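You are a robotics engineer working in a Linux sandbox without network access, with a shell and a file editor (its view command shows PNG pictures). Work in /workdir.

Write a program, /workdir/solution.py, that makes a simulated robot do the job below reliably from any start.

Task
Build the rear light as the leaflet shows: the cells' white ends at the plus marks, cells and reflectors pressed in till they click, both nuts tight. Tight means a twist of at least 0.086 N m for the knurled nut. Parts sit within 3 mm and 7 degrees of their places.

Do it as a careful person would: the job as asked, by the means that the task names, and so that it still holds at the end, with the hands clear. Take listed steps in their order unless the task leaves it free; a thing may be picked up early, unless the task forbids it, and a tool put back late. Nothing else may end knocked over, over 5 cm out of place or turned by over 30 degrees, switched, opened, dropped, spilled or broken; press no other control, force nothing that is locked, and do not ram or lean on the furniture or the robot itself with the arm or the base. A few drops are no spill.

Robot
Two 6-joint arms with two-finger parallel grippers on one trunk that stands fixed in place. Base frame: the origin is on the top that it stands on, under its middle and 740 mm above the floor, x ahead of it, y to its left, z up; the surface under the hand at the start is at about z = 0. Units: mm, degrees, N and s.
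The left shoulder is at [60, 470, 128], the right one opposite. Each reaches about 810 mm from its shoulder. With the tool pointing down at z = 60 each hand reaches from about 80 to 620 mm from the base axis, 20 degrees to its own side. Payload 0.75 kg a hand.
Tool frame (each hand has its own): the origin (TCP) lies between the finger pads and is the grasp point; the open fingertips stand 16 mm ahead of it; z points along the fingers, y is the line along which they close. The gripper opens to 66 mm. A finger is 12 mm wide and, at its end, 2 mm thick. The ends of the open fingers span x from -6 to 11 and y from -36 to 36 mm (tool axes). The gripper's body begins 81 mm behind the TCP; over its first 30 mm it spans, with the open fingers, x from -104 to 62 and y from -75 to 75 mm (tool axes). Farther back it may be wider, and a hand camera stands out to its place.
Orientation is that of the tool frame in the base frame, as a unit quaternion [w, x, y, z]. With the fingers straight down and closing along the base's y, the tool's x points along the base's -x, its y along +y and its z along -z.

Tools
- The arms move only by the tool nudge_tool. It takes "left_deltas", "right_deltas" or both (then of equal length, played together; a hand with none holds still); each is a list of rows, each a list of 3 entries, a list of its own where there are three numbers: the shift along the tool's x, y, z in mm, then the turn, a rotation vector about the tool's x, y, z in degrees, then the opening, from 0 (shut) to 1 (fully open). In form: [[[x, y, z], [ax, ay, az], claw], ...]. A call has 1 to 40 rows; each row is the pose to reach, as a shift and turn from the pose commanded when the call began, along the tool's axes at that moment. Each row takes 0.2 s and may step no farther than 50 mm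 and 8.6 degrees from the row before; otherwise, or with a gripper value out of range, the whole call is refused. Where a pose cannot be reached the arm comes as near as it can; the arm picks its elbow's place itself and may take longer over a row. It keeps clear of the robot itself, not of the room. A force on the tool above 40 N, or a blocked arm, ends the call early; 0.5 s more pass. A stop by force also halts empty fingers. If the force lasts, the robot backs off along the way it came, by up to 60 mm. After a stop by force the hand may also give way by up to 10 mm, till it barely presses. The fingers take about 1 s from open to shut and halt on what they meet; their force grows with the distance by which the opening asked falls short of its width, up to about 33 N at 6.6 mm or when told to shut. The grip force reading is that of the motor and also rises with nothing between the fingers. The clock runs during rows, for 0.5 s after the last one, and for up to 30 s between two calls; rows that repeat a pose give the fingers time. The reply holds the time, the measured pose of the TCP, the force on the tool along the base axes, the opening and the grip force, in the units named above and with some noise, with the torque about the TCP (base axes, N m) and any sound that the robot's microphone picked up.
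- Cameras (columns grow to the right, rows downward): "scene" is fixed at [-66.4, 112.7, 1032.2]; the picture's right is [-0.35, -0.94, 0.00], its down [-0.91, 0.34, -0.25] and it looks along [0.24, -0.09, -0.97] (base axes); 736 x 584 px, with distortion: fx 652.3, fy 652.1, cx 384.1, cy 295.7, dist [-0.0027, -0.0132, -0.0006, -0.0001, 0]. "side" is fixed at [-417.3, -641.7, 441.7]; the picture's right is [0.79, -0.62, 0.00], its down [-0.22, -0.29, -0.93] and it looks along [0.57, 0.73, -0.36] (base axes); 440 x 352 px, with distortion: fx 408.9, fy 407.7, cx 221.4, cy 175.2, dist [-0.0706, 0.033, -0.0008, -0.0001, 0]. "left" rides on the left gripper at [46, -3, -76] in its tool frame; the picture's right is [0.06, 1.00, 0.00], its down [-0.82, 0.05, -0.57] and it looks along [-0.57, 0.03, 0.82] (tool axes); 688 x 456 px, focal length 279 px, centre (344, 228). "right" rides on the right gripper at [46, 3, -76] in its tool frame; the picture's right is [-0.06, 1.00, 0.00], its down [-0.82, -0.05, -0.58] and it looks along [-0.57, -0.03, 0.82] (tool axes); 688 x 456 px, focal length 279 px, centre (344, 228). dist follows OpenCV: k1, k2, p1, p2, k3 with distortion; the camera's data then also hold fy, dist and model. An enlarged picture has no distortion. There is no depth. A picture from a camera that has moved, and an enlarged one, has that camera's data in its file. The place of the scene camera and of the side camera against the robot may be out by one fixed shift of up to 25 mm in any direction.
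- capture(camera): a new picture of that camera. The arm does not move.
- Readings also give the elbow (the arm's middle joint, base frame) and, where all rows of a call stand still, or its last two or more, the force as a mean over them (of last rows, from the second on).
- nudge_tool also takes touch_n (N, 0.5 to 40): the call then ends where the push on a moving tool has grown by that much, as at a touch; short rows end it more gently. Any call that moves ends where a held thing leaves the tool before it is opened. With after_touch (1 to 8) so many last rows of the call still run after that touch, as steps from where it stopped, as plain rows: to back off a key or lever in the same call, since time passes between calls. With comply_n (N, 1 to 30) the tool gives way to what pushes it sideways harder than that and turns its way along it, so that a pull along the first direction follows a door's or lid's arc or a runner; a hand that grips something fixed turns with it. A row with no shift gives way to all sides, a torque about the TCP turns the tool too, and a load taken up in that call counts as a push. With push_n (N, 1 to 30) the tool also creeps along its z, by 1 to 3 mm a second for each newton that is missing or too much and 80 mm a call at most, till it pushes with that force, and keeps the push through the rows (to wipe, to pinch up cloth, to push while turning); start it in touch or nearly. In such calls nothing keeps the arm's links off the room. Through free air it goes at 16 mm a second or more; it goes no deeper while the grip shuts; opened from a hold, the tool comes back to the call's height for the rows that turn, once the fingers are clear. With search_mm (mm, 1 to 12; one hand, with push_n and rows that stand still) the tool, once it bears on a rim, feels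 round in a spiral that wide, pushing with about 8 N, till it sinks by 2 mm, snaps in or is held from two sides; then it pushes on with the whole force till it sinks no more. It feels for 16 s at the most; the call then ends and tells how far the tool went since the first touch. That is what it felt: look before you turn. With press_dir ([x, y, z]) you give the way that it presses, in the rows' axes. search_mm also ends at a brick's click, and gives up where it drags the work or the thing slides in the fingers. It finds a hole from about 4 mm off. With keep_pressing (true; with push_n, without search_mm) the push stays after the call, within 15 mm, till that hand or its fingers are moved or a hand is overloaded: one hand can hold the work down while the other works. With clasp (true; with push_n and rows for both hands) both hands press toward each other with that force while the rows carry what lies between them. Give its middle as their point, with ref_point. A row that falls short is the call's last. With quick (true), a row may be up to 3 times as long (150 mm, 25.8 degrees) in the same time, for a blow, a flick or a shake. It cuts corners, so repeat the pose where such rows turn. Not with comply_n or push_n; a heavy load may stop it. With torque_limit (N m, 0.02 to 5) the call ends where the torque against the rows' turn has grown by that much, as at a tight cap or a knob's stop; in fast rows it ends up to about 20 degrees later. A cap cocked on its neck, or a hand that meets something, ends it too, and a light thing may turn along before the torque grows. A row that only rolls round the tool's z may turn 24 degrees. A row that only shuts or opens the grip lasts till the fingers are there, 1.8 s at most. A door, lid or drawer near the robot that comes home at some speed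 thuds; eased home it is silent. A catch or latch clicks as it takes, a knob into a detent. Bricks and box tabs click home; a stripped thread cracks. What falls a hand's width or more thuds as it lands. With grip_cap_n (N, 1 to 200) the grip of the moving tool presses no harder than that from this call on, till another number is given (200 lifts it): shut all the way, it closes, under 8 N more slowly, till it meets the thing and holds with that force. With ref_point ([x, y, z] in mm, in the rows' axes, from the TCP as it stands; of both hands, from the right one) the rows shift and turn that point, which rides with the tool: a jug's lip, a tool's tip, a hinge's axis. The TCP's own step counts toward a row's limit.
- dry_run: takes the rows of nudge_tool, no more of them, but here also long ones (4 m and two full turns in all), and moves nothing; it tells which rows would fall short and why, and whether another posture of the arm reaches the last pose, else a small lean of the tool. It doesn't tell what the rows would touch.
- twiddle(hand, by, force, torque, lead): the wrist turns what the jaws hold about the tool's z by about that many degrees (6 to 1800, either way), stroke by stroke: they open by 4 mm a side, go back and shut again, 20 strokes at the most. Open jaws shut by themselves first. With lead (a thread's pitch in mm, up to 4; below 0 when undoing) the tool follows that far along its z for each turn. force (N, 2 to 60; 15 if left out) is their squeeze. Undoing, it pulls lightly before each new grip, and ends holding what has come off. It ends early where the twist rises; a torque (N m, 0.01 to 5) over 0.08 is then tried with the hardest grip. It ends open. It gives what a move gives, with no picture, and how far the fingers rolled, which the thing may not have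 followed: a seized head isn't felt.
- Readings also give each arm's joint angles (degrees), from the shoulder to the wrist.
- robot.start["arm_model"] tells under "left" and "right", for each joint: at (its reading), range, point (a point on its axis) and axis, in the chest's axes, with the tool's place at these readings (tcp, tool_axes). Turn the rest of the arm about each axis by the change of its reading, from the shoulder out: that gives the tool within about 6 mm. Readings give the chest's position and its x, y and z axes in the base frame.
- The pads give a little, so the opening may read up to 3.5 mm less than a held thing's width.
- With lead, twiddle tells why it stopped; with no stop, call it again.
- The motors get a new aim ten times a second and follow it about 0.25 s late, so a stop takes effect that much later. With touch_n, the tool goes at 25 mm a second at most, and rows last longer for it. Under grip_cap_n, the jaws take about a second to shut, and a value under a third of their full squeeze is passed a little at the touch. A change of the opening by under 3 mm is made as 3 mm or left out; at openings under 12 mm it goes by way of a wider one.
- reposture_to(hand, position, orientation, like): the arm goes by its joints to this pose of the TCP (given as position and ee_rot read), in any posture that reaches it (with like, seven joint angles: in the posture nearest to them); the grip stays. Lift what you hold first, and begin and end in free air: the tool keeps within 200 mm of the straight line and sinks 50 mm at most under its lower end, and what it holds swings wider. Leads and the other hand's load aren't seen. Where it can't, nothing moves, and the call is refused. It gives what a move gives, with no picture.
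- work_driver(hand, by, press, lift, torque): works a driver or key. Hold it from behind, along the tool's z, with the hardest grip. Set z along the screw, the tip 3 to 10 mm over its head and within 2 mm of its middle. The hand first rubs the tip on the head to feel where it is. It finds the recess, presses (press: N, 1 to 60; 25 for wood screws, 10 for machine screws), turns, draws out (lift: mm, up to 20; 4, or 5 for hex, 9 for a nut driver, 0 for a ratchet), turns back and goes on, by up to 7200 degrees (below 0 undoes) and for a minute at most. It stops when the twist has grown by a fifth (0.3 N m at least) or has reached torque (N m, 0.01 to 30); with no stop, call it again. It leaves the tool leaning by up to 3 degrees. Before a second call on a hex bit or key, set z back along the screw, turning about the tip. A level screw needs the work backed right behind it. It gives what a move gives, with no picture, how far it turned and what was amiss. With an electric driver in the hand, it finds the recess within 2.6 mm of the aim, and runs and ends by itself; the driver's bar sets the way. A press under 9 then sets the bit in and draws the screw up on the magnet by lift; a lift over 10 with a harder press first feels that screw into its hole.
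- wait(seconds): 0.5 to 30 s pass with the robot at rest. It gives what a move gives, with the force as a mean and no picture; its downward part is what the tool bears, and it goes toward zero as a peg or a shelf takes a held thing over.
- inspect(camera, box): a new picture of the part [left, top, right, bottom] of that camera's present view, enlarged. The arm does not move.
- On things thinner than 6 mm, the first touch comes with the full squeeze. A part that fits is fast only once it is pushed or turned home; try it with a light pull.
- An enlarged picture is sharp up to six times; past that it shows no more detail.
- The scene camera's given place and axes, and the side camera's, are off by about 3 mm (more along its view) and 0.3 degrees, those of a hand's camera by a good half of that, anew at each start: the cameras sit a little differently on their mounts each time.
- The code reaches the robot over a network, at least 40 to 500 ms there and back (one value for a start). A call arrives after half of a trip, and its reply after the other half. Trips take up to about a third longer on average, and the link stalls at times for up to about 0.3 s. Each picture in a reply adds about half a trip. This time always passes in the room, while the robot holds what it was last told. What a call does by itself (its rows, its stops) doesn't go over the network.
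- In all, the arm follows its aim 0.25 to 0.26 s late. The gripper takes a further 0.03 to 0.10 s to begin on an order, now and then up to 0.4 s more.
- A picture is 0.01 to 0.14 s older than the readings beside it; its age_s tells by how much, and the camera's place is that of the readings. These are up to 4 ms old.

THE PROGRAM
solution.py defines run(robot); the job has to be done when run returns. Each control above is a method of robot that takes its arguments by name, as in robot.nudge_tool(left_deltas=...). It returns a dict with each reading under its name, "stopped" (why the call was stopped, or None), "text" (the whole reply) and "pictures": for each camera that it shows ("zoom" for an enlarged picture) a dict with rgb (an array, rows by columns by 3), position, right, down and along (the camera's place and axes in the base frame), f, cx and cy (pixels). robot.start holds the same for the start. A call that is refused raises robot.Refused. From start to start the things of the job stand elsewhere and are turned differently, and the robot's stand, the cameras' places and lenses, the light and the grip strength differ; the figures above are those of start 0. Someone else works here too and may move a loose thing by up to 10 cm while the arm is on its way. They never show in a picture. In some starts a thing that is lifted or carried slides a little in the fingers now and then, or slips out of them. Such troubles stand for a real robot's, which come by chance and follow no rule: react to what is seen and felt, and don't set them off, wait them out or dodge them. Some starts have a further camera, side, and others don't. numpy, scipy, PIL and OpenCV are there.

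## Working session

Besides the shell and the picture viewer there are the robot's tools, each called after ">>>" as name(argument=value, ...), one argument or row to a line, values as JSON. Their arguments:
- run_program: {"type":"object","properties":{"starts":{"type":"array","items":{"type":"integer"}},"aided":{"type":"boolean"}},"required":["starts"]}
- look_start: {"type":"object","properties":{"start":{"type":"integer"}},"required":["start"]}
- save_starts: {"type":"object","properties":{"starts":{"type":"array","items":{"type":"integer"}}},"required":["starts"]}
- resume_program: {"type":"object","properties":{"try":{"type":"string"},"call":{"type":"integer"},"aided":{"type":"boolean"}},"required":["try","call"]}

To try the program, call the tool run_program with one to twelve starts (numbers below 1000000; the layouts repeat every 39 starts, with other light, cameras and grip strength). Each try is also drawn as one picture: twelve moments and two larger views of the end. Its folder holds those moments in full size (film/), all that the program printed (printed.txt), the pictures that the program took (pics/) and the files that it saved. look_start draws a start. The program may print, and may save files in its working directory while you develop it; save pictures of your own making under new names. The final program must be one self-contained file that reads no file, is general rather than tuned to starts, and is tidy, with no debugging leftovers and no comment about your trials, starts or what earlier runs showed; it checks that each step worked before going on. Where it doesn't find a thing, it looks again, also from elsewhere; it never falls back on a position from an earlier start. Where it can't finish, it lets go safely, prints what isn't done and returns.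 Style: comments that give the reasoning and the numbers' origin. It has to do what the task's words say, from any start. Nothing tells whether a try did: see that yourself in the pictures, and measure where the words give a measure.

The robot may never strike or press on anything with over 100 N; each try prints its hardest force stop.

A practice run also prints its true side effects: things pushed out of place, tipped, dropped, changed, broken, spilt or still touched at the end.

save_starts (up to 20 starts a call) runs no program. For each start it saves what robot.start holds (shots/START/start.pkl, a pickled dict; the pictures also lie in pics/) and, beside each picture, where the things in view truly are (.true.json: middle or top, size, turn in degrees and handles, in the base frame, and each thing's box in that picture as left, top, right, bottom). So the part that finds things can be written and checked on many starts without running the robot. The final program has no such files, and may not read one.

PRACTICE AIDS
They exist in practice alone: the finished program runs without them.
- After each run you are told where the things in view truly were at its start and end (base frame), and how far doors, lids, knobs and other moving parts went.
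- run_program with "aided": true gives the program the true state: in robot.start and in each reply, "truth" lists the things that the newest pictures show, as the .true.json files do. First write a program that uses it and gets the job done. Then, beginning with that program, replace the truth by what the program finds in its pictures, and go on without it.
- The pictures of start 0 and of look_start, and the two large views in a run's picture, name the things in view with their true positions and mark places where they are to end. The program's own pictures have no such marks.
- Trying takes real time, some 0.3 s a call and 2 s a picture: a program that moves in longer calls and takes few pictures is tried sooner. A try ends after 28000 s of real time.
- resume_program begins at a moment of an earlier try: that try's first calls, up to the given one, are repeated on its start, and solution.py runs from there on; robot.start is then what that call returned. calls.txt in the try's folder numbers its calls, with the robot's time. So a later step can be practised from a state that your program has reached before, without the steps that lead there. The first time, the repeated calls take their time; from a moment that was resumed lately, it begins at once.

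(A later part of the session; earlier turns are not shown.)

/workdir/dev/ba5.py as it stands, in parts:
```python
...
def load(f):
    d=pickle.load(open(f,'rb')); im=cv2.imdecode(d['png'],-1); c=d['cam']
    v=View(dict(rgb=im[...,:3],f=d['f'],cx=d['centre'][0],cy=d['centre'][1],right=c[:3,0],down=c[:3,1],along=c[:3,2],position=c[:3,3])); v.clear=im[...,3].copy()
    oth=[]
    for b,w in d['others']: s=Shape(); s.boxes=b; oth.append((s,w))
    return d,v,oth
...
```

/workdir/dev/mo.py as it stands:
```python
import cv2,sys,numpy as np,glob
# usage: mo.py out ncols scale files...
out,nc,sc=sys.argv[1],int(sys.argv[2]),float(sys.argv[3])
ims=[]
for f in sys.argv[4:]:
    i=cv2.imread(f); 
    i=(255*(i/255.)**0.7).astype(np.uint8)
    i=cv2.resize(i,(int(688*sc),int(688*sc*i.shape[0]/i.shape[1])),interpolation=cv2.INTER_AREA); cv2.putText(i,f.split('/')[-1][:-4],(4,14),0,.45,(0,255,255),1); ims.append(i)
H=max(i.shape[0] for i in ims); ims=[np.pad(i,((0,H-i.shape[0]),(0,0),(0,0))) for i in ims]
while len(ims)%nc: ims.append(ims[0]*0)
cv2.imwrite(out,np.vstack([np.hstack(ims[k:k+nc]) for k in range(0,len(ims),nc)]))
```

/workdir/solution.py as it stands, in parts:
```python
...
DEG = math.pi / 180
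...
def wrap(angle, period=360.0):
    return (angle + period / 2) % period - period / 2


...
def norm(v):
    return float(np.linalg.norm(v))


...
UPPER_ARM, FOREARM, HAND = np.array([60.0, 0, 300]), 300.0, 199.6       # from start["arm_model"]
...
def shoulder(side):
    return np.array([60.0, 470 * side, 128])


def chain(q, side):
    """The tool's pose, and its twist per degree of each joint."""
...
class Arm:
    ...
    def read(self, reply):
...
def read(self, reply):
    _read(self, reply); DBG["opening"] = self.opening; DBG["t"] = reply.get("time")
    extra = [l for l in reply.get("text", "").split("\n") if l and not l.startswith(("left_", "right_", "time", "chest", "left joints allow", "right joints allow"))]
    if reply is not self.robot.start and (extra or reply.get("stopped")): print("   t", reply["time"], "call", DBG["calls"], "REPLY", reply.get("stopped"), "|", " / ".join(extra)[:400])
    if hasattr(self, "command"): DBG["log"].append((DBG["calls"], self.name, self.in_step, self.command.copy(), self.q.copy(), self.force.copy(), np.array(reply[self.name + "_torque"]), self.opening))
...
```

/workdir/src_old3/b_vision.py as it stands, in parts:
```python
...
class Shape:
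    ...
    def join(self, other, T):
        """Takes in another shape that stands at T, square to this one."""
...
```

```bash
cd /workdir && ls dev && cat > dev/kfit.py <<'E'
import pickle, sys, numpy as np
exec(open('/workdir/solution.py').read().split('# ---------------- development only')[0])
np.set_printoptions(linewidth=200, suppress=True, precision=3)
log = pickle.load(open(sys.argv[1], 'rb'))
for name, side in (('left', 1), ('right', -1)):
    L = [l for l in log if l[1] == name and l[2]]
    tau, dq, Q = [], [], []
    for call, _, _, cmd, q, F, M, op in L:
        J = chain(q, side)[1]   # per degree: mm, deg
        Jr = np.vstack([J[:3] / DEG / 1000, J[3:]])  # m/rad, rad/rad
        tau.append(Jr.T @ np.r_[F, M]); dq.append(wrap(q - cmd)); Q.append(q)
    tau, dq, Q = map(np.array, (tau, dq, Q))
    print(name, len(L))
    for j in range(6):
        ok = np.abs(dq[:, j]) < 6
        for it in range(4):
            reach = np.array([norm((chain(q, side)[0] @ [0, 0, -HAND, 1])[:2] - shoulder(side)[:2]) for q in Q])
            A = np.c_[dq[:, j], np.ones(len(dq)), reach / 1000]
            c = np.linalg.lstsq(A[ok], tau[ok, j], rcond=None)[0]
            r = tau[:, j] - A @ c
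            ok = np.abs(r) < 3 * r[ok].std()
        print(j, 'K,c0,c_reach', c, 'res', r[ok].std().round(3), 'n', ok.sum(), 'tau std', tau[:, j].std().round(2), 'dq pct', np.percentile(dq[:, j], [2, 16, 50, 84, 98]))
E
python3 dev/kfit.py runs/023_start1/log.pkl
```

```text
a.png
b.png
ba0.py
ba1.pkl
ba1.py
ba2.py
ba3.py
ba4.py
ba5.py
build.py
c.png
cal1.py
cal2.py
cal3.py
cal_007_start12.pkl
cal_007_start29.pkl
cal_007_start5.pkl
cams0.pkl
dbg.py
fr1.py
fr2.py
geo.py
head0.py
kin.py
lib0.py
m0.png
m12.png
m16.png
m20.png
m24.png
m28.png
m32.png
m36.png
m4.png
m8.png
mo.py
mont.py
o1.txt
o2.txt
pl0.py
pl1.py
shapes_p.py
st1.py
st2.py
st3.py
st4.py
sv0.py
sv1.py
t1.py
t2.py
t3.py
t4.py
t5.py
top0.png
top1.png
x1.py
x2.py
x3.py
x4.py
x5.py
x_collect.py
x_grip.py
left 334
0 K,c0,c_reach [ 0.614 -0.097  0.141] res 0.223 n 332 tau std 0.26 dq pct [-0.257 -0.151  0.001  0.143  0.272]
1 K,c0,c_reach [ 3.075  0.993 -8.682] res 1.444 n 326 tau std 3.06 dq pct [-1.42   0.078  0.395  1.308  2.097]
2 K,c0,c_reach [ 3.929 -1.392 -0.798] res 1.27 n 330 tau std 2.04 dq pct [-0.513 -0.157  0.161  0.661  1.092]
3 K,c0,c_reach [ 0.219 -0.077  0.175] res 0.111 n 328 tau std 0.13 dq pct [-0.37  -0.171  0.005  0.153  0.334]
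4 K,c0,c_reach [ 1.002 -0.835  1.725] res 1.02 n 331 tau std 1.15 dq pct [-0.401 -0.098  0.182  0.563  1.57 ]
5 K,c0,c_reach [ 0.104 -0.016  0.04 ] res 0.039 n 329 tau std 0.05 dq pct [-0.85  -0.324 -0.081  0.104  0.351]
right 348
0 K,c0,c_reach [ 0.474 -0.162  0.407] res 0.24 n 345 tau std 0.27 dq pct [-0.187 -0.066  0.05   0.195  0.326]
1 K,c0,c_reach [ 1.719  1.364 -8.233] res 1.68 n 329 tau std 3.27 dq pct [-1.155  0.107  0.443  1.736  2.41 ]
2 K,c0,c_reach [ 4.005  0.005 -4.326] res 1.672 n 339 tau std 2.71 dq pct [-0.724 -0.291  0.033  0.632  1.353]
3 K,c0,c_reach [ 0.038 -0.004  0.07 ] res 0.108 n 347 tau std 0.11 dq pct [-0.255 -0.12  -0.014  0.129  0.301]
4 K,c0,c_reach [-0.138  0.397 -1.424] res 1.438 n 340 tau std 1.61 dq pct [-0.497 -0.117  0.169  0.482  1.611]
5 K,c0,c_reach [ 0.067  0.058 -0.113] res 0.033 n 332 tau std 0.05 dq pct [-0.891 -0.282 -0.052  0.164  0.457]
```

```bash
cd /workdir && cat > dev/kf2.py <<'E'
import pickle, sys, numpy as np
exec(open('/workdir/solution.py').read().split('# ---------------- development only')[0])
np.set_printoptions(linewidth=220, suppress=True, precision=2)
log = pickle.load(open(sys.argv[1], 'rb'))
a, b = int(sys.argv[2]), int(sys.argv[3])
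for call, name, ins, cmd, q, F, M, op in log:
    if a <= call <= b:
        side = 1 if name == 'left' else -1
        J = chain(q, side)[1]
        Jr = np.vstack([J[:3] / DEG / 1000, J[3:]])
        f = lambda v: ' '.join(f'{x:6.2f}' for x in v)
        print(call, int(ins), 'dq', f(wrap(q - cmd)), '| tau', f(Jr.T @ np.r_[F, M]), '| F', f(F), '| M', f(M), '| q', f(q))
E
python3 dev/kf2.py runs/023_start1/log.pkl 765 820
```

```text
765 1 dq  -0.06   2.22   0.06  -0.15   0.22  -0.10 | tau   0.20  -1.01  -5.48  -0.16  -4.50  -0.05 | F   6.10  22.90   0.50 | M  -0.25  -0.03   0.03 | q  75.50  39.41  57.43  -3.20  80.57 -15.40
766 1 dq  -0.11   2.14  -0.04  -0.10   0.37   0.45 | tau   0.42  -1.25  -5.71  -0.13  -4.54  -0.04 | F   5.80  23.50   1.00 | M  -0.32  -0.06   0.02 | q  75.49  39.32  57.62  -3.00  80.26 -15.50
767 1 dq  -0.12   1.99  -0.00  -0.09   0.33   0.40 | tau   0.43  -0.61  -4.72  -0.07  -3.89  -0.02 | F   4.90  20.50  -0.10 | M  -0.33  -0.04   0.00 | q  75.48  39.34  58.55  -3.01  79.18 -15.50
770 1 dq   0.06   0.48   0.19  -0.11   0.42   0.00 | tau  -0.38  -0.59   1.01  -0.17   1.36   0.02 | F  -1.00  -6.00   1.80 | M  -0.17  -0.02  -0.03 | q  75.66  39.65  56.44  -3.41  81.77 -16.30
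771 1 dq   0.25   0.42   0.13  -0.23   0.46  -0.44 | tau   0.06  -1.88  -0.46  -0.11   0.69  -0.03 | F  -0.70  -2.20   4.10 | M  -0.28  -0.02   0.01 | q  75.66  39.71  56.49  -3.21  81.34 -16.20
772 1 dq   0.20   0.34   0.38  -0.15  -0.05  -0.18 | tau  -0.16  -2.06  -1.84  -0.20  -0.51  -0.02 | F   1.30   3.60   4.00 | M  -0.30  -0.01   0.00 | q  75.50  39.76  57.15  -3.00  80.37 -15.60
773 1 dq   0.01   0.73   0.28  -0.11   0.15   0.22 | tau  -0.31   1.77   4.48   0.13   3.17   0.06 | F  -4.10 -16.60  -2.20 | M   0.27   0.03  -0.04 | q  75.68  40.32  57.13  -3.41  80.82 -16.10
774 1 dq   0.33   2.50  -0.13  -0.47   0.35  -0.21 | tau   0.18   0.58  -2.42  -0.10  -2.47  -0.03 | F   3.30  13.00  -1.90 | M  -0.21  -0.05   0.02 | q  75.69  40.28  57.14  -3.40  80.44 -15.90
777 1 dq   0.23   2.33  -0.35  -0.36   0.41  -0.05 | tau   0.29  -0.73  -3.87  -0.09  -3.09  -0.01 | F   4.00  16.40   0.30 | M  -0.29  -0.03  -0.01 | q  75.60  40.24  57.63  -3.30  79.66 -15.70
778 1 dq   0.25   2.03  -0.19  -0.35   0.35   0.02 | tau   0.58  -1.96  -5.84   0.01  -4.27  -0.03 | F   5.10  22.20   2.00 | M  -0.29   0.03   0.01 | q  75.62  40.03  58.23  -3.29  79.07 -15.60
779 1 dq   0.24   1.93  -0.43  -0.34   0.59  -0.00 | tau   0.35  -1.28  -4.14  -0.05  -3.01  -0.05 | F   3.90  16.20   1.40 | M  -0.33   0.03   0.03 | q  75.61  40.00  58.27  -3.29  78.97 -15.60
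780 1 dq   0.22   1.88  -0.69  -0.35   0.78  -0.02 | tau   0.43  -2.91  -5.16  -0.00  -3.11  -0.04 | F   3.90  16.80   4.40 | M  -0.36   0.09   0.02 | q  75.59  40.01  58.31  -3.30  78.80 -15.60
781 1 dq   0.19   1.57  -0.50  -0.25   0.64  -0.04 | tau   0.51  -4.13  -6.14   0.02  -3.36  -0.02 | F   4.10  18.20   6.60 | M  -0.41   0.12   0.00 | q  75.56  39.76  58.74  -3.21  78.35 -15.60
782 1 dq   0.19   1.34  -0.45  -0.25   0.64  -0.06 | tau   0.22  -4.31  -5.74  -0.05  -2.88  -0.03 | F   4.00  15.80   7.20 | M  -0.43   0.16   0.01 | q  75.57  39.60  59.04  -3.21  78.04 -15.60
783 1 dq   0.19   1.15  -0.49  -0.25   0.76  -0.08 | tau   0.72  -5.59  -6.10   0.13  -2.54  -0.10 | F   2.80  14.40   9.80 | M  -0.46   0.22   0.08 | q  75.56  39.48  59.24  -3.21  77.85 -15.60
784 1 dq   0.20   0.83  -0.49  -0.24   0.84  -0.21 | tau   0.33  -5.94  -5.66   0.01  -1.94  -0.08 | F   2.65  11.36  10.75 | M  -0.48   0.23   0.06 | q  75.57  39.27  59.62  -3.21  77.44 -15.70
785 1 dq   0.19   0.52  -0.52  -0.23   0.96  -0.34 | tau   0.41  -6.99  -5.82   0.08  -1.53  -0.10 | F   2.02   9.52  12.98 | M  -0.53   0.31   0.08 | q  75.57  39.08  59.96  -3.21  77.06 -15.80
786 1 dq   0.17   0.23  -0.58  -0.13   1.12  -0.46 | tau   0.33  -7.91  -5.82   0.10  -1.04  -0.10 | F   1.54   7.21  14.99 | M  -0.57   0.38   0.08 | q  75.55  38.91  60.26  -3.12  76.75 -15.90
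787 1 dq   0.16  -0.05  -0.66  -0.13   1.30  -0.59 | tau   0.34  -8.99  -5.83   0.09  -0.47  -0.15 | F   0.87   4.58  17.37 | M  -0.64   0.42   0.13 | q  75.55  38.76  60.53  -3.12  76.45 -16.00
788 1 dq   0.17  -0.35  -0.70  -0.12   1.46  -0.62 | tau   0.14 -10.27  -5.80   0.03   0.21  -0.14 | F   0.28   1.17  20.13 | M  -0.68   0.44   0.12 | q  75.55  38.60  60.83  -3.12  76.13 -16.00
789 1 dq   0.17  -0.65  -0.66  -0.11   1.47  -0.75 | tau  -0.02 -11.08  -5.71  -0.03   0.72  -0.17 | F  -0.03  -1.25  21.98 | M  -0.75   0.48   0.15 | q  75.56  38.42  61.16  -3.11  75.74 -16.10
790 1 dq   0.17  -0.97  -0.52  -0.10   1.40  -0.77 | tau   0.24 -11.62  -4.86   0.17   1.76  -0.17 | F  -1.88  -6.20  23.53 | M  -0.77   0.59   0.16 | q  75.56  38.21  61.53  -3.11  75.33 -16.10
791 1 dq   0.17  -1.06  -0.72  -0.10   1.70  -0.88 | tau   0.16 -12.77  -5.76   0.15   1.56  -0.16 | F  -1.43  -5.04  25.68 | M  -0.84   0.64   0.15 | q  75.56  38.21  61.53  -3.11  75.33 -16.20
792 1 dq   0.20  -1.15  -0.89  -0.08   1.83  -1.00 | tau   0.39 -14.13  -6.76   0.22   1.36  -0.24 | F  -1.39  -3.90  28.19 | M  -0.90   0.72   0.23 | q  75.60  38.18  61.52  -3.10  75.23 -16.30
793 1 dq   0.20  -1.42  -0.61  -0.08   1.57  -1.01 | tau   0.20 -14.65  -7.40   0.14   1.04  -0.22 | F  -0.69  -2.53  29.04 | M  -0.92   0.72   0.21 | q  75.60  37.97  61.90  -3.10  74.82 -16.30
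794 1 dq   0.20  -1.53  -0.61  -0.08   1.61  -1.02 | tau   0.39 -15.08  -7.61   0.23   1.05  -0.23 | F  -1.05  -2.65  29.83 | M  -0.90   0.76   0.22 | q  75.60  37.91  62.01  -3.10  74.70 -16.30
795 1 dq   0.17  -1.58  -0.71   0.02   1.76  -1.03 | tau   0.43 -15.73  -7.82   0.25   1.16  -0.24 | F  -1.29  -3.32  31.06 | M  -0.89   0.77   0.24 | q  75.57  37.91  62.01  -3.01  74.70 -16.30
796 1 dq   0.17  -1.67  -0.73   0.02   1.82  -1.04 | tau   0.13 -16.12  -7.99   0.14   1.25  -0.23 | F  -0.82  -3.60  31.95 | M  -0.97   0.78   0.22 | q  75.57  37.87  62.09  -3.01  74.61 -16.30
797 1 dq   0.17  -1.74  -0.80   0.02   1.90  -1.05 | tau   0.02 -16.57  -8.18   0.18   1.31  -0.20 | F  -0.74  -3.89  32.84 | M  -0.98   0.86   0.20 | q  75.57  37.85  62.12  -3.01  74.54 -16.30
798 1 dq   0.17  -1.83  -0.84   0.02   1.99  -1.06 | tau   0.44 -17.38  -8.41   0.30   1.49  -0.24 | F  -1.68  -4.71  34.45 | M  -1.00   0.87   0.24 | q  75.57  37.82  62.18  -3.01  74.48 -16.30
799 1 dq  -0.05   1.00   0.75   0.02  -0.23   0.10 | tau  -0.18  -0.19  -0.16   0.06  -0.17   0.01 | F   0.30  -0.20   0.00 | M   0.22   0.08   0.01 | q  75.52  37.65  62.43  -2.99  74.25 -16.20
800 1 dq  -0.06   0.97   0.75  -0.08  -0.21   0.20 | tau  -0.24   0.36   0.48  -0.04   0.12  -0.01 | F   0.03  -1.71  -0.92 | M   0.23  -0.02   0.03 | q  75.51  37.62  62.44  -3.10  74.27 -16.10
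801 1 dq   0.09   2.00   1.45  -0.17  -0.60  -0.20 | tau  -0.49   3.18   1.36  -0.05  -0.49  -0.01 | F   1.40   1.50  -6.40 | M   0.29   0.01   0.03 | q  75.66  36.25  59.62  -3.18  77.65 -16.50
802 1 dq   0.11   0.48   0.83  -0.10  -0.46   0.00 | tau  -0.19  -1.82  -2.40  -0.02  -1.13  -0.01 | F   2.10   6.20   3.40 | M  -0.20   0.18   0.01 | q  75.68  36.18  61.46  -3.11  75.76 -16.30
805 1 dq   0.26   0.25   1.35  -0.10  -0.38  -0.23 | tau   0.09   1.81   4.84   0.24   3.65  -0.01 | F  -5.40 -18.80  -2.80 | M   0.28   0.02   0.03 | q  75.52  40.46  53.02  -3.39  84.55   1.20
806 1 dq  -0.09   0.38   1.97  -0.11  -0.98  -0.13 | tau  -0.42   2.31   4.05   0.04   2.65  -0.02 | F  -3.10 -14.10  -4.10 | M   0.26   0.03   0.04 | q  75.48  40.59  51.61  -3.41  86.32   1.30
807 1 dq   0.02   0.35   0.20  -0.10   0.09   0.40 | tau  -0.19  -2.55  -1.87  -0.04  -0.32   0.03 | F   1.00   2.60   5.00 | M  -0.23   0.14  -0.04 | q  75.70  40.75  52.64  -3.40  85.17   1.40
808 1 dq   0.36   2.10   0.15  -0.21   0.06   0.20 | tau   0.19  -1.22  -5.32   0.03  -4.43  -0.01 | F   6.00  22.80   1.40 | M  -0.25   0.17   0.00 | q  75.69  40.74  53.14  -3.50  84.47   1.20
809 1 dq   0.28   1.95  -0.05  -0.19   0.21   0.12 | tau   0.88  -1.47  -4.95   0.30  -3.89   0.01 | F   4.00  20.40   1.80 | M  -0.23   0.17  -0.02 | q  75.61  40.69  54.18  -3.50  83.29   1.20
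810 1 dq   0.09   0.33   0.39  -0.06  -0.14  -0.08 | tau  -0.17  -1.63  -0.53   0.06   0.43   0.04 | F  -0.20  -1.60   3.30 | M  -0.09   0.16  -0.04 | q  75.41  40.63  53.05  -2.99  84.73   1.00
811 1 dq   0.09   0.33   0.18  -0.05   0.02  -0.16 | tau  -0.29  -1.87  -1.59  -0.03  -0.40  -0.01 | F   1.40   3.00   3.70 | M  -0.23   0.19   0.00 | q  75.42  40.80  54.23  -2.99  83.33   1.00
812 1 dq   0.10   0.22   0.09  -0.04   0.16  -0.12 | tau   0.55  -5.46  -4.55   0.21  -1.29  -0.01 | F   1.20   8.10  10.10 | M  -0.35   0.24  -0.01 | q  75.43  40.85  55.01  -2.99  82.44   1.10
813 1 dq   0.12   0.03  -0.14  -0.06   0.45  -0.15 | tau   0.22  -7.82  -6.21   0.04  -1.58  -0.02 | F   2.30   9.73  14.47 | M  -0.45   0.28   0.00 | q  75.46  40.75  55.20  -3.02  82.23   1.10
814 1 dq   0.13  -0.51   0.27  -0.06   0.14  -0.18 | tau   0.30  -8.87  -6.76   0.03  -1.55  -0.03 | F   2.09   9.44  16.44 | M  -0.46   0.27   0.01 | q  75.46  40.30  56.02  -3.01  81.42   1.10
815 1 dq   0.12  -0.82   0.27  -0.05   0.24  -0.20 | tau   0.24  -9.77  -6.61   0.01  -0.88   0.01 | F   1.29   6.52  18.48 | M  -0.55   0.27  -0.04 | q  75.46  40.08  56.42  -3.02  81.02   1.10
816 1 dq   0.12  -0.96  -0.02  -0.05   0.62  -0.23 | tau   0.18  -9.96  -4.90   0.04   0.87  -0.01 | F  -0.91  -1.86  19.58 | M  -0.58   0.31  -0.02 | q  75.46  40.05  56.50  -3.02  80.93   1.10
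817 1 dq   0.15  -1.09  -0.16  -0.03   0.97  -0.25 | tau   0.29 -11.17  -5.81  -0.00   0.67  -0.03 | F  -0.71  -0.55  21.84 | M  -0.66   0.29   0.00 | q  75.49  40.02  56.70  -3.00  80.84   1.10
818 1 dq  -0.02   1.13   0.57  -0.01  -0.06   0.00 | tau  -0.01  -0.51  -1.63   0.08  -1.29   0.02 | F   1.70   6.10   0.40 | M   0.05   0.11  -0.01 | q  75.47  39.97  56.77  -3.01  80.78   1.10
819 1 dq  -0.02   2.05   1.35  -0.01  -0.42  -0.17 | tau  -0.09   3.30   1.39  -0.07  -0.57  -0.02 | F   0.70   1.70  -6.60 | M   0.23  -0.15   0.03 | q  75.47  39.36  52.74  -3.01  85.57   1.20
820 1 dq  -0.01   0.01   0.54  -0.00  -0.10  -0.17 | tau  -0.30  -1.92  -1.43  -0.10  -0.21   0.01 | F   1.10   2.00   3.90 | M  -0.24   0.12  -0.02 | q  75.48  39.26  54.92  -3.01  83.35   1.20
```

```bash
cd /workdir && cat > dev/kfit.py <<'E'
import pickle, sys, numpy as np
exec(open('/workdir/solution.py').read().split('# ---------------- development only')[0])
np.set_printoptions(linewidth=200, suppress=True, precision=2)
log = pickle.load(open(sys.argv[1], 'rb'))
for name, side in (('left', 1), ('right', -1)):
    L = [l for l in log if l[1] == name and l[2]]
    tau, dq, Q = [], [], []
    for call, _, _, cmd, q, F, M, op in L:
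        J = chain(q, side)[1]   # per degree: mm, deg
        Jr = np.vstack([J[:3] / DEG / 1000, J[3:]])  # m/rad, rad/rad
        tau.append(Jr.T @ np.r_[F, M]); dq.append(wrap(q - cmd)); Q.append(q)
    tau, dq, Q = map(np.array, (tau, dq, Q))
    print(name, len(L))
    reach = np.array([norm((chain(q, side)[0] @ [0, 0, -HAND, 1])[:2] - shoulder(side)[:2]) for q in Q])
    for j in range(6):
        ok = np.abs(dq).max(1) < 6
        for it in range(4):
            A = np.c_[dq, np.ones(len(dq)), reach / 1000]
            c = np.linalg.lstsq(A[ok], tau[ok, j], rcond=None)[0]
            r = tau[:, j] - A @ c
            ok = np.abs(r) < 3 * r[ok].std()
        print(j, c, 'res', r[ok].std().round(3), 'n', ok.sum(), 'tau std', tau[:, j].std().round(2))
E
python3 dev/kfit.py runs/023_start1/log.pkl; python3 dev/kf2.py runs/023_start1/log.pkl 734 765
```

```text
left 334
0 [ 0.64  0.03 -0.04  0.04 -0.11 -0.16 -0.07  0.1 ] res 0.218 n 328 tau std 0.26
1 [ 0.56  1.9   0.9   1.06 -2.72  1.85  0.74 -5.41] res 0.96 n 328 tau std 3.06
2 [ 0.62 -0.2   3.63  0.69 -0.29  1.5  -1.62  0.6 ] res 1.199 n 326 tau std 2.04
3 [ 0.24 -0.01 -0.05  0.27 -0.04  0.11 -0.1   0.32] res 0.1 n 324 tau std 0.13
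4 [ 0.29 -1.17  1.92 -0.03  1.06  0.08 -1.08  2.51] res 0.548 n 326 tau std 1.15
5 [ 0.03  0.   -0.    0.12 -0.02  0.09 -0.03  0.07] res 0.032 n 329 tau std 0.05
right 348
0 [ 0.57  0.08 -0.09  0.    0.06 -0.1  -0.12  0.19] res 0.223 n 341 tau std 0.27
1 [-1.6   1.87  1.41  0.2  -2.58  2.03  1.61 -8.28] res 1.201 n 338 tau std 3.27
2 [-1.57 -0.24  3.62  0.11 -0.13  1.31  0.09 -3.6 ] res 1.631 n 338 tau std 2.71
3 [ 0.21 -0.    0.07  0.08  0.09 -0.   -0.01 -0.01] res 0.101 n 346 tau std 0.11
4 [-0.01 -1.29  1.92  0.17  0.75  0.28 -0.    0.19] res 0.907 n 338 tau std 1.61
5 [ 0.02  0.01 -0.03  0.1  -0.07  0.09  0.05 -0.06] res 0.033 n 341 tau std 0.05
734 1 dq   0.20   2.31   0.02   0.13   0.03   0.09 | tau   0.44  -0.05  -3.88   0.19  -3.54   0.05 | F   4.10  18.10  -0.80 | M  -0.12   0.13  -0.05 | q  75.58  38.76  57.23  -3.11  81.15 -15.40
737 1 dq   0.04   0.31   0.21   0.14  -0.05  -0.03 | tau  -0.03  -2.42  -1.90  -0.04  -0.40  -0.02 | F   0.90   2.90   4.70 | M  -0.23   0.10   0.01 | q  75.34  39.25  57.54  -3.18  80.87 -15.50
738 1 dq  -0.11   2.31   0.15   0.02   0.28  -0.01 | tau   0.30   0.59  -2.93   0.14  -3.16   0.01 | F   3.50  14.60  -2.50 | M   0.20   0.04   0.00 | q  75.59  39.07  57.64  -3.30  80.86 -15.30
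739 1 dq   0.03   0.25   0.08   0.07   0.33  -0.02 | tau   0.35  -2.53  -1.85  -0.02  -0.26   0.01 | F   0.00   2.60   5.00 | M  -0.30  -0.02  -0.03 | q  75.34  39.08  57.96  -3.08  80.16 -15.50
740 1 dq  -0.25   0.31   0.18   0.22   0.18  -0.09 | tau  -0.26  -2.44  -1.85  -0.09  -0.31   0.01 | F   1.20   2.60   4.80 | M  -0.27   0.13  -0.02 | q  75.38  39.30  58.45  -3.11  79.55 -15.50
741 1 dq  -0.19   0.36   0.02   0.31   0.33  -0.17 | tau  -0.02  -2.45  -1.78   0.02  -0.25   0.03 | F   0.60   2.30   4.80 | M  -0.24   0.13  -0.04 | q  75.58  39.35  58.52  -3.11  79.44 -15.50
742 1 dq   0.15   0.15   0.53   0.02  -0.11  -0.07 | tau   0.09  -2.28  -1.86   0.05  -0.41   0.05 | F   0.60   3.20   4.50 | M  -0.26   0.13  -0.06 | q  75.63  38.82  57.86  -3.49  80.50 -15.30
743 1 dq   0.13   0.27   1.14  -0.02  -0.26   0.09 | tau  -0.12   0.10   1.94  -0.11   1.94  -0.02 | F  -2.00  -8.00   1.00 | M  -0.32  -0.02   0.00 | q  75.62  39.19  57.85  -3.29  80.35 -15.30
744 1 dq   0.21   2.29   0.35  -0.02   0.11   0.21 | tau   0.81   0.09  -3.49   0.10  -3.31  -0.05 | F   3.10  16.40  -1.40 | M  -0.03  -0.10   0.04 | q  75.60  39.13  57.85  -3.20  80.33 -15.30
745 1 dq   0.21   0.65  -0.04  -0.02   0.26   0.32 | tau  -0.25  -0.52   0.89   0.02   1.06   0.02 | F  -1.10  -5.60   1.30 | M   0.09   0.07  -0.01 | q  75.52  39.61  57.96  -3.19  79.85 -15.30
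746 1 dq   0.20   2.68  -0.46  -0.12   0.42   0.14 | tau   0.34  -0.94  -5.48   0.13  -4.47   0.05 | F   5.70  23.00   0.10 | M  -0.22   0.17  -0.06 | q  75.50  39.71  58.26  -3.30  79.45 -15.60
747 1 dq   0.06   0.51  -0.06  -0.03   0.25   0.13 | tau   0.10  -2.50  -1.95  -0.01  -0.38   0.02 | F   0.60   3.00   4.90 | M  -0.26   0.08  -0.03 | q  75.37  38.85  57.76  -3.21  80.78 -15.10
748 1 dq   0.01   0.32   1.22  -0.12  -0.18   0.15 | tau  -0.39   0.10   1.64  -0.02   1.64   0.02 | F  -1.20  -6.80   0.80 | M  -0.25   0.14  -0.03 | q  75.71  38.87  57.78  -3.30  80.10 -15.40
749 1 dq   0.14   0.20   0.40  -0.11  -0.15   0.15 | tau   0.65  -2.07  -1.88   0.19  -0.78  -0.01 | F  -0.30   3.20   3.30 | M   0.15  -0.02   0.02 | q  75.44  39.03  58.49  -3.28  80.12 -15.40
750 1 dq  -0.09   0.48   0.77  -0.00   0.17   0.15 | tau  -0.41   1.41   4.67  -0.17   3.57  -0.04 | F  -4.20 -18.00  -1.30 | M   0.09  -0.14   0.04 | q  75.42  39.52  57.90  -3.09  80.05 -15.40
751 1 dq  -0.08   2.31  -0.06   0.22   0.31   0.05 | tau   0.18  -1.07  -5.35   0.06  -4.29   0.05 | F   5.70  22.00   0.70 | M  -0.21   0.16  -0.06 | q  75.53  38.96  58.21  -3.29  79.43 -15.50
752 1 dq   0.06   0.04   0.88  -0.01  -0.51  -0.17 | tau   0.07  -2.34  -1.83   0.03  -0.36   0.01 | F   0.60   2.80   4.60 | M  -0.24   0.12  -0.02 | q  75.67  38.55  58.30  -3.21  80.13 -15.40
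753 1 dq   0.24   0.10   1.39   0.00  -0.51   0.03 | tau   0.15   0.34   2.65   0.21   2.30   0.03 | F  -3.40 -11.00   0.30 | M   0.01   0.08  -0.03 | q  75.61  39.12  58.31  -3.20  80.15 -15.20
754 1 dq   0.21   0.38   1.18  -0.00  -0.06   0.36 | tau  -0.33   1.84   4.38   0.11   3.27   0.07 | F  -3.70 -14.90  -1.80 | M  -0.16   0.13  -0.08 | q  75.49  39.40  57.94  -3.20  80.24 -15.20
755 1 dq   0.16   2.38   0.07   0.01   0.31   0.18 | tau   0.47  -0.01  -3.89   0.01  -3.62  -0.00 | F   4.10  17.80  -1.40 | M  -0.03  -0.07   0.00 | q  75.44  39.31  57.99  -3.18  80.07 -15.60
756 1 dq  -0.18   2.31  -0.27   0.00   0.58  -0.36 | tau  -0.12  -1.31  -5.38  -0.16  -4.18  -0.03 | F   6.30  21.40   1.10 | M  -0.26   0.09   0.02 | q  75.41  39.24  58.33  -3.20  79.56 -15.60
757 1 dq  -0.00   0.41   0.42  -0.00  -0.02  -0.05 | tau   0.38  -0.88   0.45   0.18   0.81  -0.00 | F  -1.90  -4.30   1.80 | M   0.11   0.02   0.01 | q  75.69  39.30  58.05  -3.20  80.34 -15.10
758 1 dq   0.02   2.11   1.03   0.01  -0.20   0.29 | tau  -0.09   2.27  -0.16  -0.11  -1.24  -0.01 | F   2.10   6.80  -4.40 | M  -0.15  -0.05   0.00 | q  75.32  38.79  57.54  -3.19  80.85 -15.30
759 1 dq  -0.02   0.18   0.34  -0.01   0.14   0.30 | tau  -0.19  -2.30  -1.94  -0.05  -0.47  -0.01 | F   1.30   3.40   4.50 | M  -0.26   0.16   0.00 | q  75.67  38.92  58.14  -3.21  80.17 -15.40
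760 1 dq   0.19   0.22   0.37  -0.01  -0.05   0.30 | tau  -0.21  -2.31  -1.60  -0.08  -0.15   0.04 | F   0.80   1.80   4.60 | M  -0.26   0.10  -0.05 | q  75.69  39.27  58.39  -3.20  79.50 -15.40
761 1 dq   0.15   0.22   0.23  -0.01   0.12   0.20 | tau   0.45  -1.96  -1.66   0.21  -0.40   0.06 | F  -0.10   3.20   3.80 | M  -0.22   0.13  -0.07 | q  75.47  39.33  58.53  -3.21  79.47 -15.50
764 1 dq   0.17   0.52   0.03  -0.25   0.17   0.14 | tau   0.05  -1.55  -0.96   0.11   0.06   0.03 | F   0.10   1.00   3.30 | M  -0.25   0.18  -0.04 | q  75.49  39.52  56.85  -3.30  80.99 -15.80
765 1 dq  -0.06   2.22   0.06  -0.15   0.22  -0.10 | tau   0.20  -1.01  -5.48  -0.16  -4.50  -0.05 | F   6.10  22.90   0.50 | M  -0.25  -0.03   0.03 | q  75.50  39.41  57.43  -3.20  80.57 -15.40
```

```bash
cd /workdir && ls shots/1 shots/1/pics; python3 -c "
import json;d=json.load(open('shots/1/pics/000_scene.true.json'));print(json.dumps(d)[:1500])"; sed -n '728,735p;836,842p' runs/023_start1/calls.txt | cut -c1-150; python3 dev/mo.py dev/a.png 3 0.75 runs/023_start1/fit{107,108,110,112,121,123}.jpg
```

```text
shots/1:
pics
start.pkl

shots/1/pics:
000_left.json
000_left.png
000_left.true.json
000_right.json
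000_right.png
000_right.true.json
000_scene.json
000_scene.png
000_scene.true.json
000_side.json
000_side.png
000_side.true.json
{"time_s": 0.0, "things": [{"name": "diode board", "centre": [103.0, 253.0, 7.0], "size": [34.0, 46.0, 14.0], "yaw": 53.0, "tilt": 0, "foot_top_z": [0.0, 14.0], "box": [212, 340, 241, 373]}, {"name": "mirror cup", "centre": [328.0, 351.0, 5.0], "size": [24.0, 24.0, 10.0], "yaw": 179.0, "tilt": 0, "foot_top_z": [0.0, 11.0], "box": [126, 245, 143, 260]}, {"name": "light cover", "centre": [293.0, -103.0, 11.0], "size": [144.0, 58.0, 22.0], "yaw": -103.0, "tilt": 0, "foot_top_z": [0.0, 22.0], "box": [346, 166, 432, 210]}, {"name": "battery cell", "centre": [369.0, 57.0, 7.0], "size": [14.0, 50.0, 14.0], "yaw": -38.0, "tilt": 0, "foot_top_z": [0.0, 14.0], "box": [275, 170, 304, 186]}, {"name": "prism reflector", "centre": [52.0, -264.0, 5.0], "size": [29.0, 44.0, 10.0], "yaw": -22.0, "tilt": 0, "foot_top_z": [0.0, 10.0], "box": [511, 277, 538, 296]}, {"name": "knurled nut", "centre": [69.0, -170.0, 6.0], "size": [18.0, 18.0, 11.0], "yaw": 59.0, "tilt": 0, "foot_top_z": [0.0, 11.0], "box": [464, 289, 475, 301]}, {"name": "battery cell", "centre": [101.0, 127.0, 7.0], "size": [14.0, 50.0, 14.0], "yaw": 98.0, "tilt": 0, "foot_top_z": [0.0, 14.0], "box": [288, 319, 307, 348]}, {"name": "prism reflector", "centre": [162.0, -319.0, 5.0], "size": [29.0, 44.0, 10.0], "yaw": -176.0, "tilt": 0, "foot_top_z": [0.0, 10.0], "box": [515, 206, 546, 231]}, {"name": "knurled nut", "centre": [126.0, -125.0, 6.0], "size": [18.0, 18.0, 11.0], "yaw": -46.0, "tilt": 0, "foot_top_z": [0.0, 11.0], "box":
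728 1321.1 s nudge_tool
729 1322.6 s nudge_tool
730 1324.4 s nudge_tool
731 1324.5 s inspect
732 1326.0 s nudge_tool
733 1331.1 s nudge_tool
734 1332.1 s nudge_tool
735 1332.2 s inspect
836 1440.6 s nudge_tool
837 1442.6 s nudge_tool
838 1442.7 s inspect
839 1444.2 s nudge_tool
840 1447.8 s nudge_tool
841 1448.6 s nudge_tool
842 1448.7 s inspect
```

View /workdir/dev/a.png

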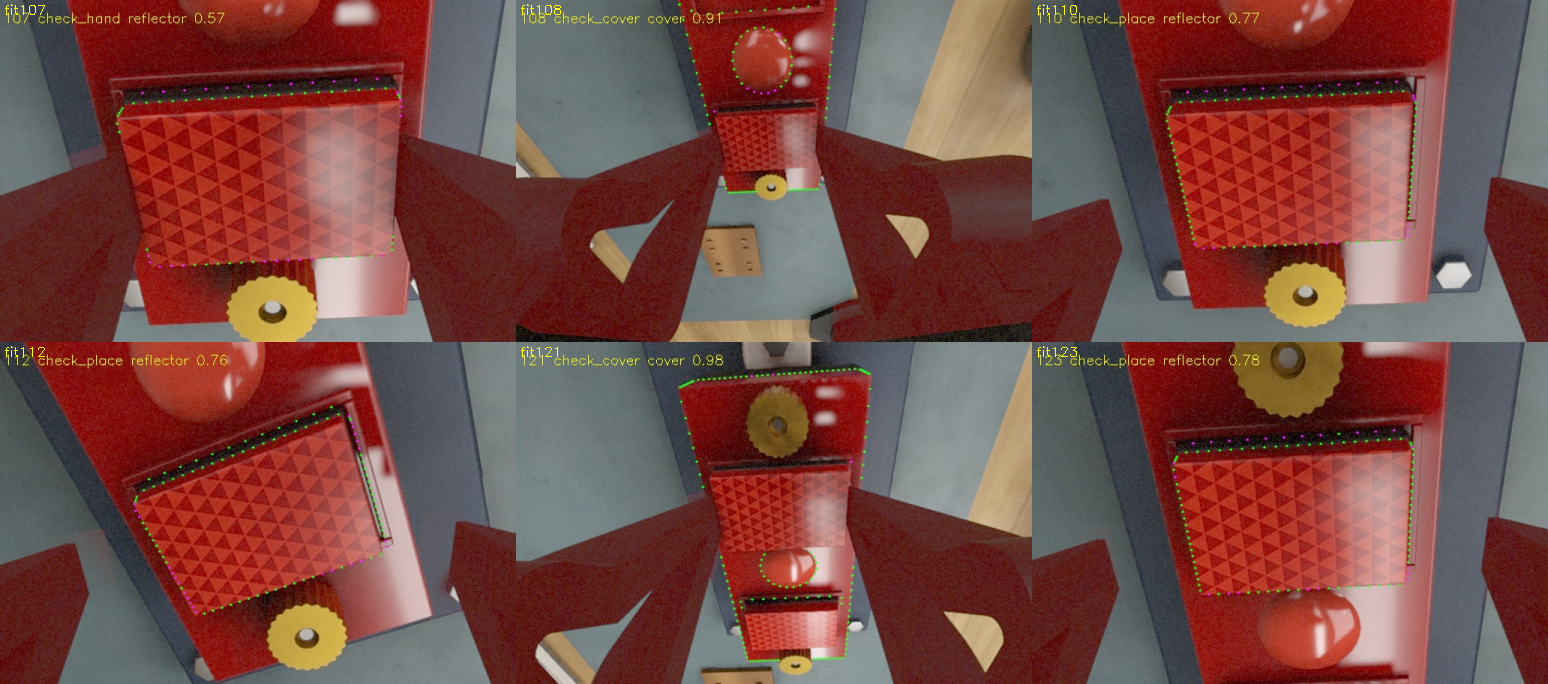

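```bash
cd /workdir && ls runs/023_start1/pics | tail -16; python3 - <<'E'
import cv2, glob, numpy as np
fs = sorted(glob.glob('runs/023_start1/pics/*zoom*.png'))
print(fs[-12:])
E
```

```text
900_zoom.json
900_zoom.png
901_right.json
901_right.png
915_zoom.json
915_zoom.png
916_zoom.json
916_zoom.png
937_zoom.json
937_zoom.png
938_zoom.json
938_zoom.png
950_right.json
950_right.png
951_zoom.json
951_zoom.png
['runs/023_start1/pics/831_zoom.png', 'runs/023_start1/pics/832_zoom.png', 'runs/023_start1/pics/861_zoom.png', 'runs/023_start1/pics/879_zoom.png', 'runs/023_start1/pics/885_zoom.png', 'runs/023_start1/pics/896_zoom.png', 'runs/023_start1/pics/900_zoom.png', 'runs/023_start1/pics/915_zoom.png', 'runs/023_start1/pics/916_zoom.png', 'runs/023_start1/pics/937_zoom.png', 'runs/023_start1/pics/938_zoom.png', 'runs/023_start1/pics/951_zoom.png']
```

```bash
cd /workdir && python3 - <<'E'
import cv2, numpy as np
ims=[]
for n in (861,879,951,937):
    im=cv2.imread(f'runs/023_start1/pics/{n}_zoom.png'); im=(255*(im/255.)**.6).astype(np.uint8)
    ims.append(cv2.resize(im[40:400,130:600],None,fx=1.7,fy=1.7,interpolation=cv2.INTER_CUBIC))
cv2.imwrite('dev/a.png',np.vstack([np.hstack(ims[:2]),np.hstack(ims[2:])]))
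E
```

```text
(no output)
```

View /workdir/dev/a.png

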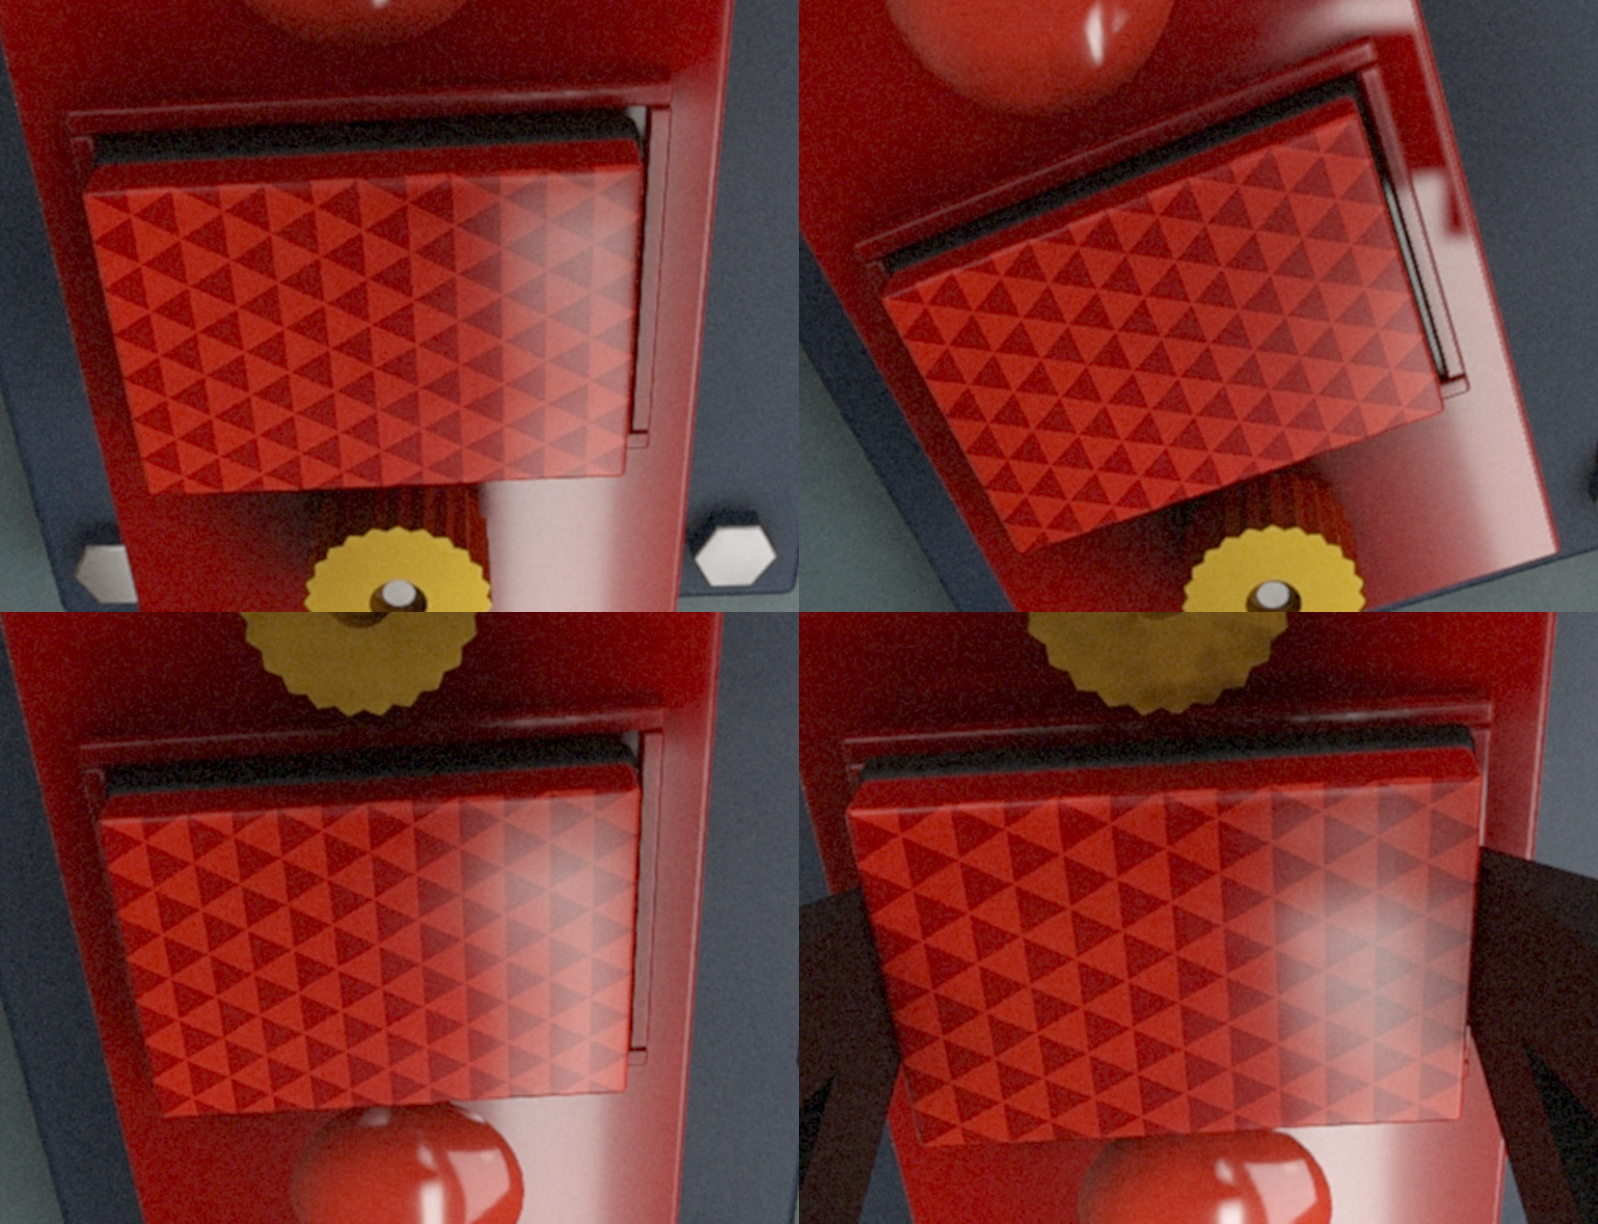

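```bash
cd /workdir && cat runs/*/printed.txt | grep "REPLY" | sed 's/.*REPLY//' | sed 's/[0-9.-]\+/N/g' | sort | uniq -c | sort -rn | cut -c1-260 | head -40; grep -h -i "short" runs/*/printed.txt | cut -c1-250 | sed 's/[0-9.-]\+/N/g' | sort | uniq -c | sort -rn | head
```

```text
     76  None | left joints allow a turn about the tool's z of: [N, N]
      5  None | heard: snap
      4  the grip shut on nothing | fingers rolled: N / strokes: N / stopped: the grip shut on nothing
      2  the twist at the wrist rose to the torque asked for | fingers rolled: N / strokes: N / stopped: the twist at the wrist rose to the torque asked for
      2  the arm has no room for the strokes | fingers rolled: N / strokes: N / stopped: the arm has no room for the strokes
      2  None | right joints allow a turn about the tool's z of: [N, N]
      2  None | fingers rolled: N / strokes: N
      1  None | heard: pop
      3 (N, N) N N right hand would fall short: row N, N, N (row N: the arm would meet the robot's body; short by N mm and N degrees; no clear posture reaches the last pose from here)
      3 (N, N) N N right hand would fall short: row N, N (row N: the arm would meet the robot's body; short by N mm and N degrees; no clear posture reaches the last pose from here; it does with the tool turned by [N, N, N] degrees abou
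      3 (N, N) N N right hand would fall short: row N, N (row N: the arm would meet the robot's body; short by N mm and N degrees; no clear posture reaches the last pose from here)
      2 (N, N) N N right hand would fall short: row N, N, N, N, N, N, N, N, N, N (row N: joint N at its end (N is at the shoulder); short by N mm and N degrees; no clear posture reaches the last pose from here; it does with the tool t
      2 (N, N) N N right hand would fall short: row N (row N: the arm would meet the robot's body; short by N mm and N degrees; no clear posture reaches the last pose from here; it does with the tool turned by [N, N, N] degrees about the b
      2 (N, N) N N right hand would fall short: row N (row N: the arm would meet the robot's body; short by N mm and N degrees; no clear posture reaches the last pose from here; it does with the tool turned by [N, N, N] degrees about the
      1 {'stopped': None, 'text': 'left hand would fall short: row N (row N: the arm is stretched; short by N mm and N degrees; no clear posture reaches the last pose from here)', 'left hand would fall short': 'row N (row N: the arm is stretched; short
      1 left hand would fall short: row N (row N: the arm is stretched; short by N mm and N degrees; no clear posture reaches the last pose from here)
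      1 dict_keys(['stopped', 'text', 'right hand would fall short', 'pictures'])
      1 (N, N) N N right hand would fall short: row N, N, N, N, N, N, N, N, N, N (row N: joint N at its end (N is at the shoulder); short by N mm and N degrees; no clear posture reaches the last pose from here; it does with the tool tur
```

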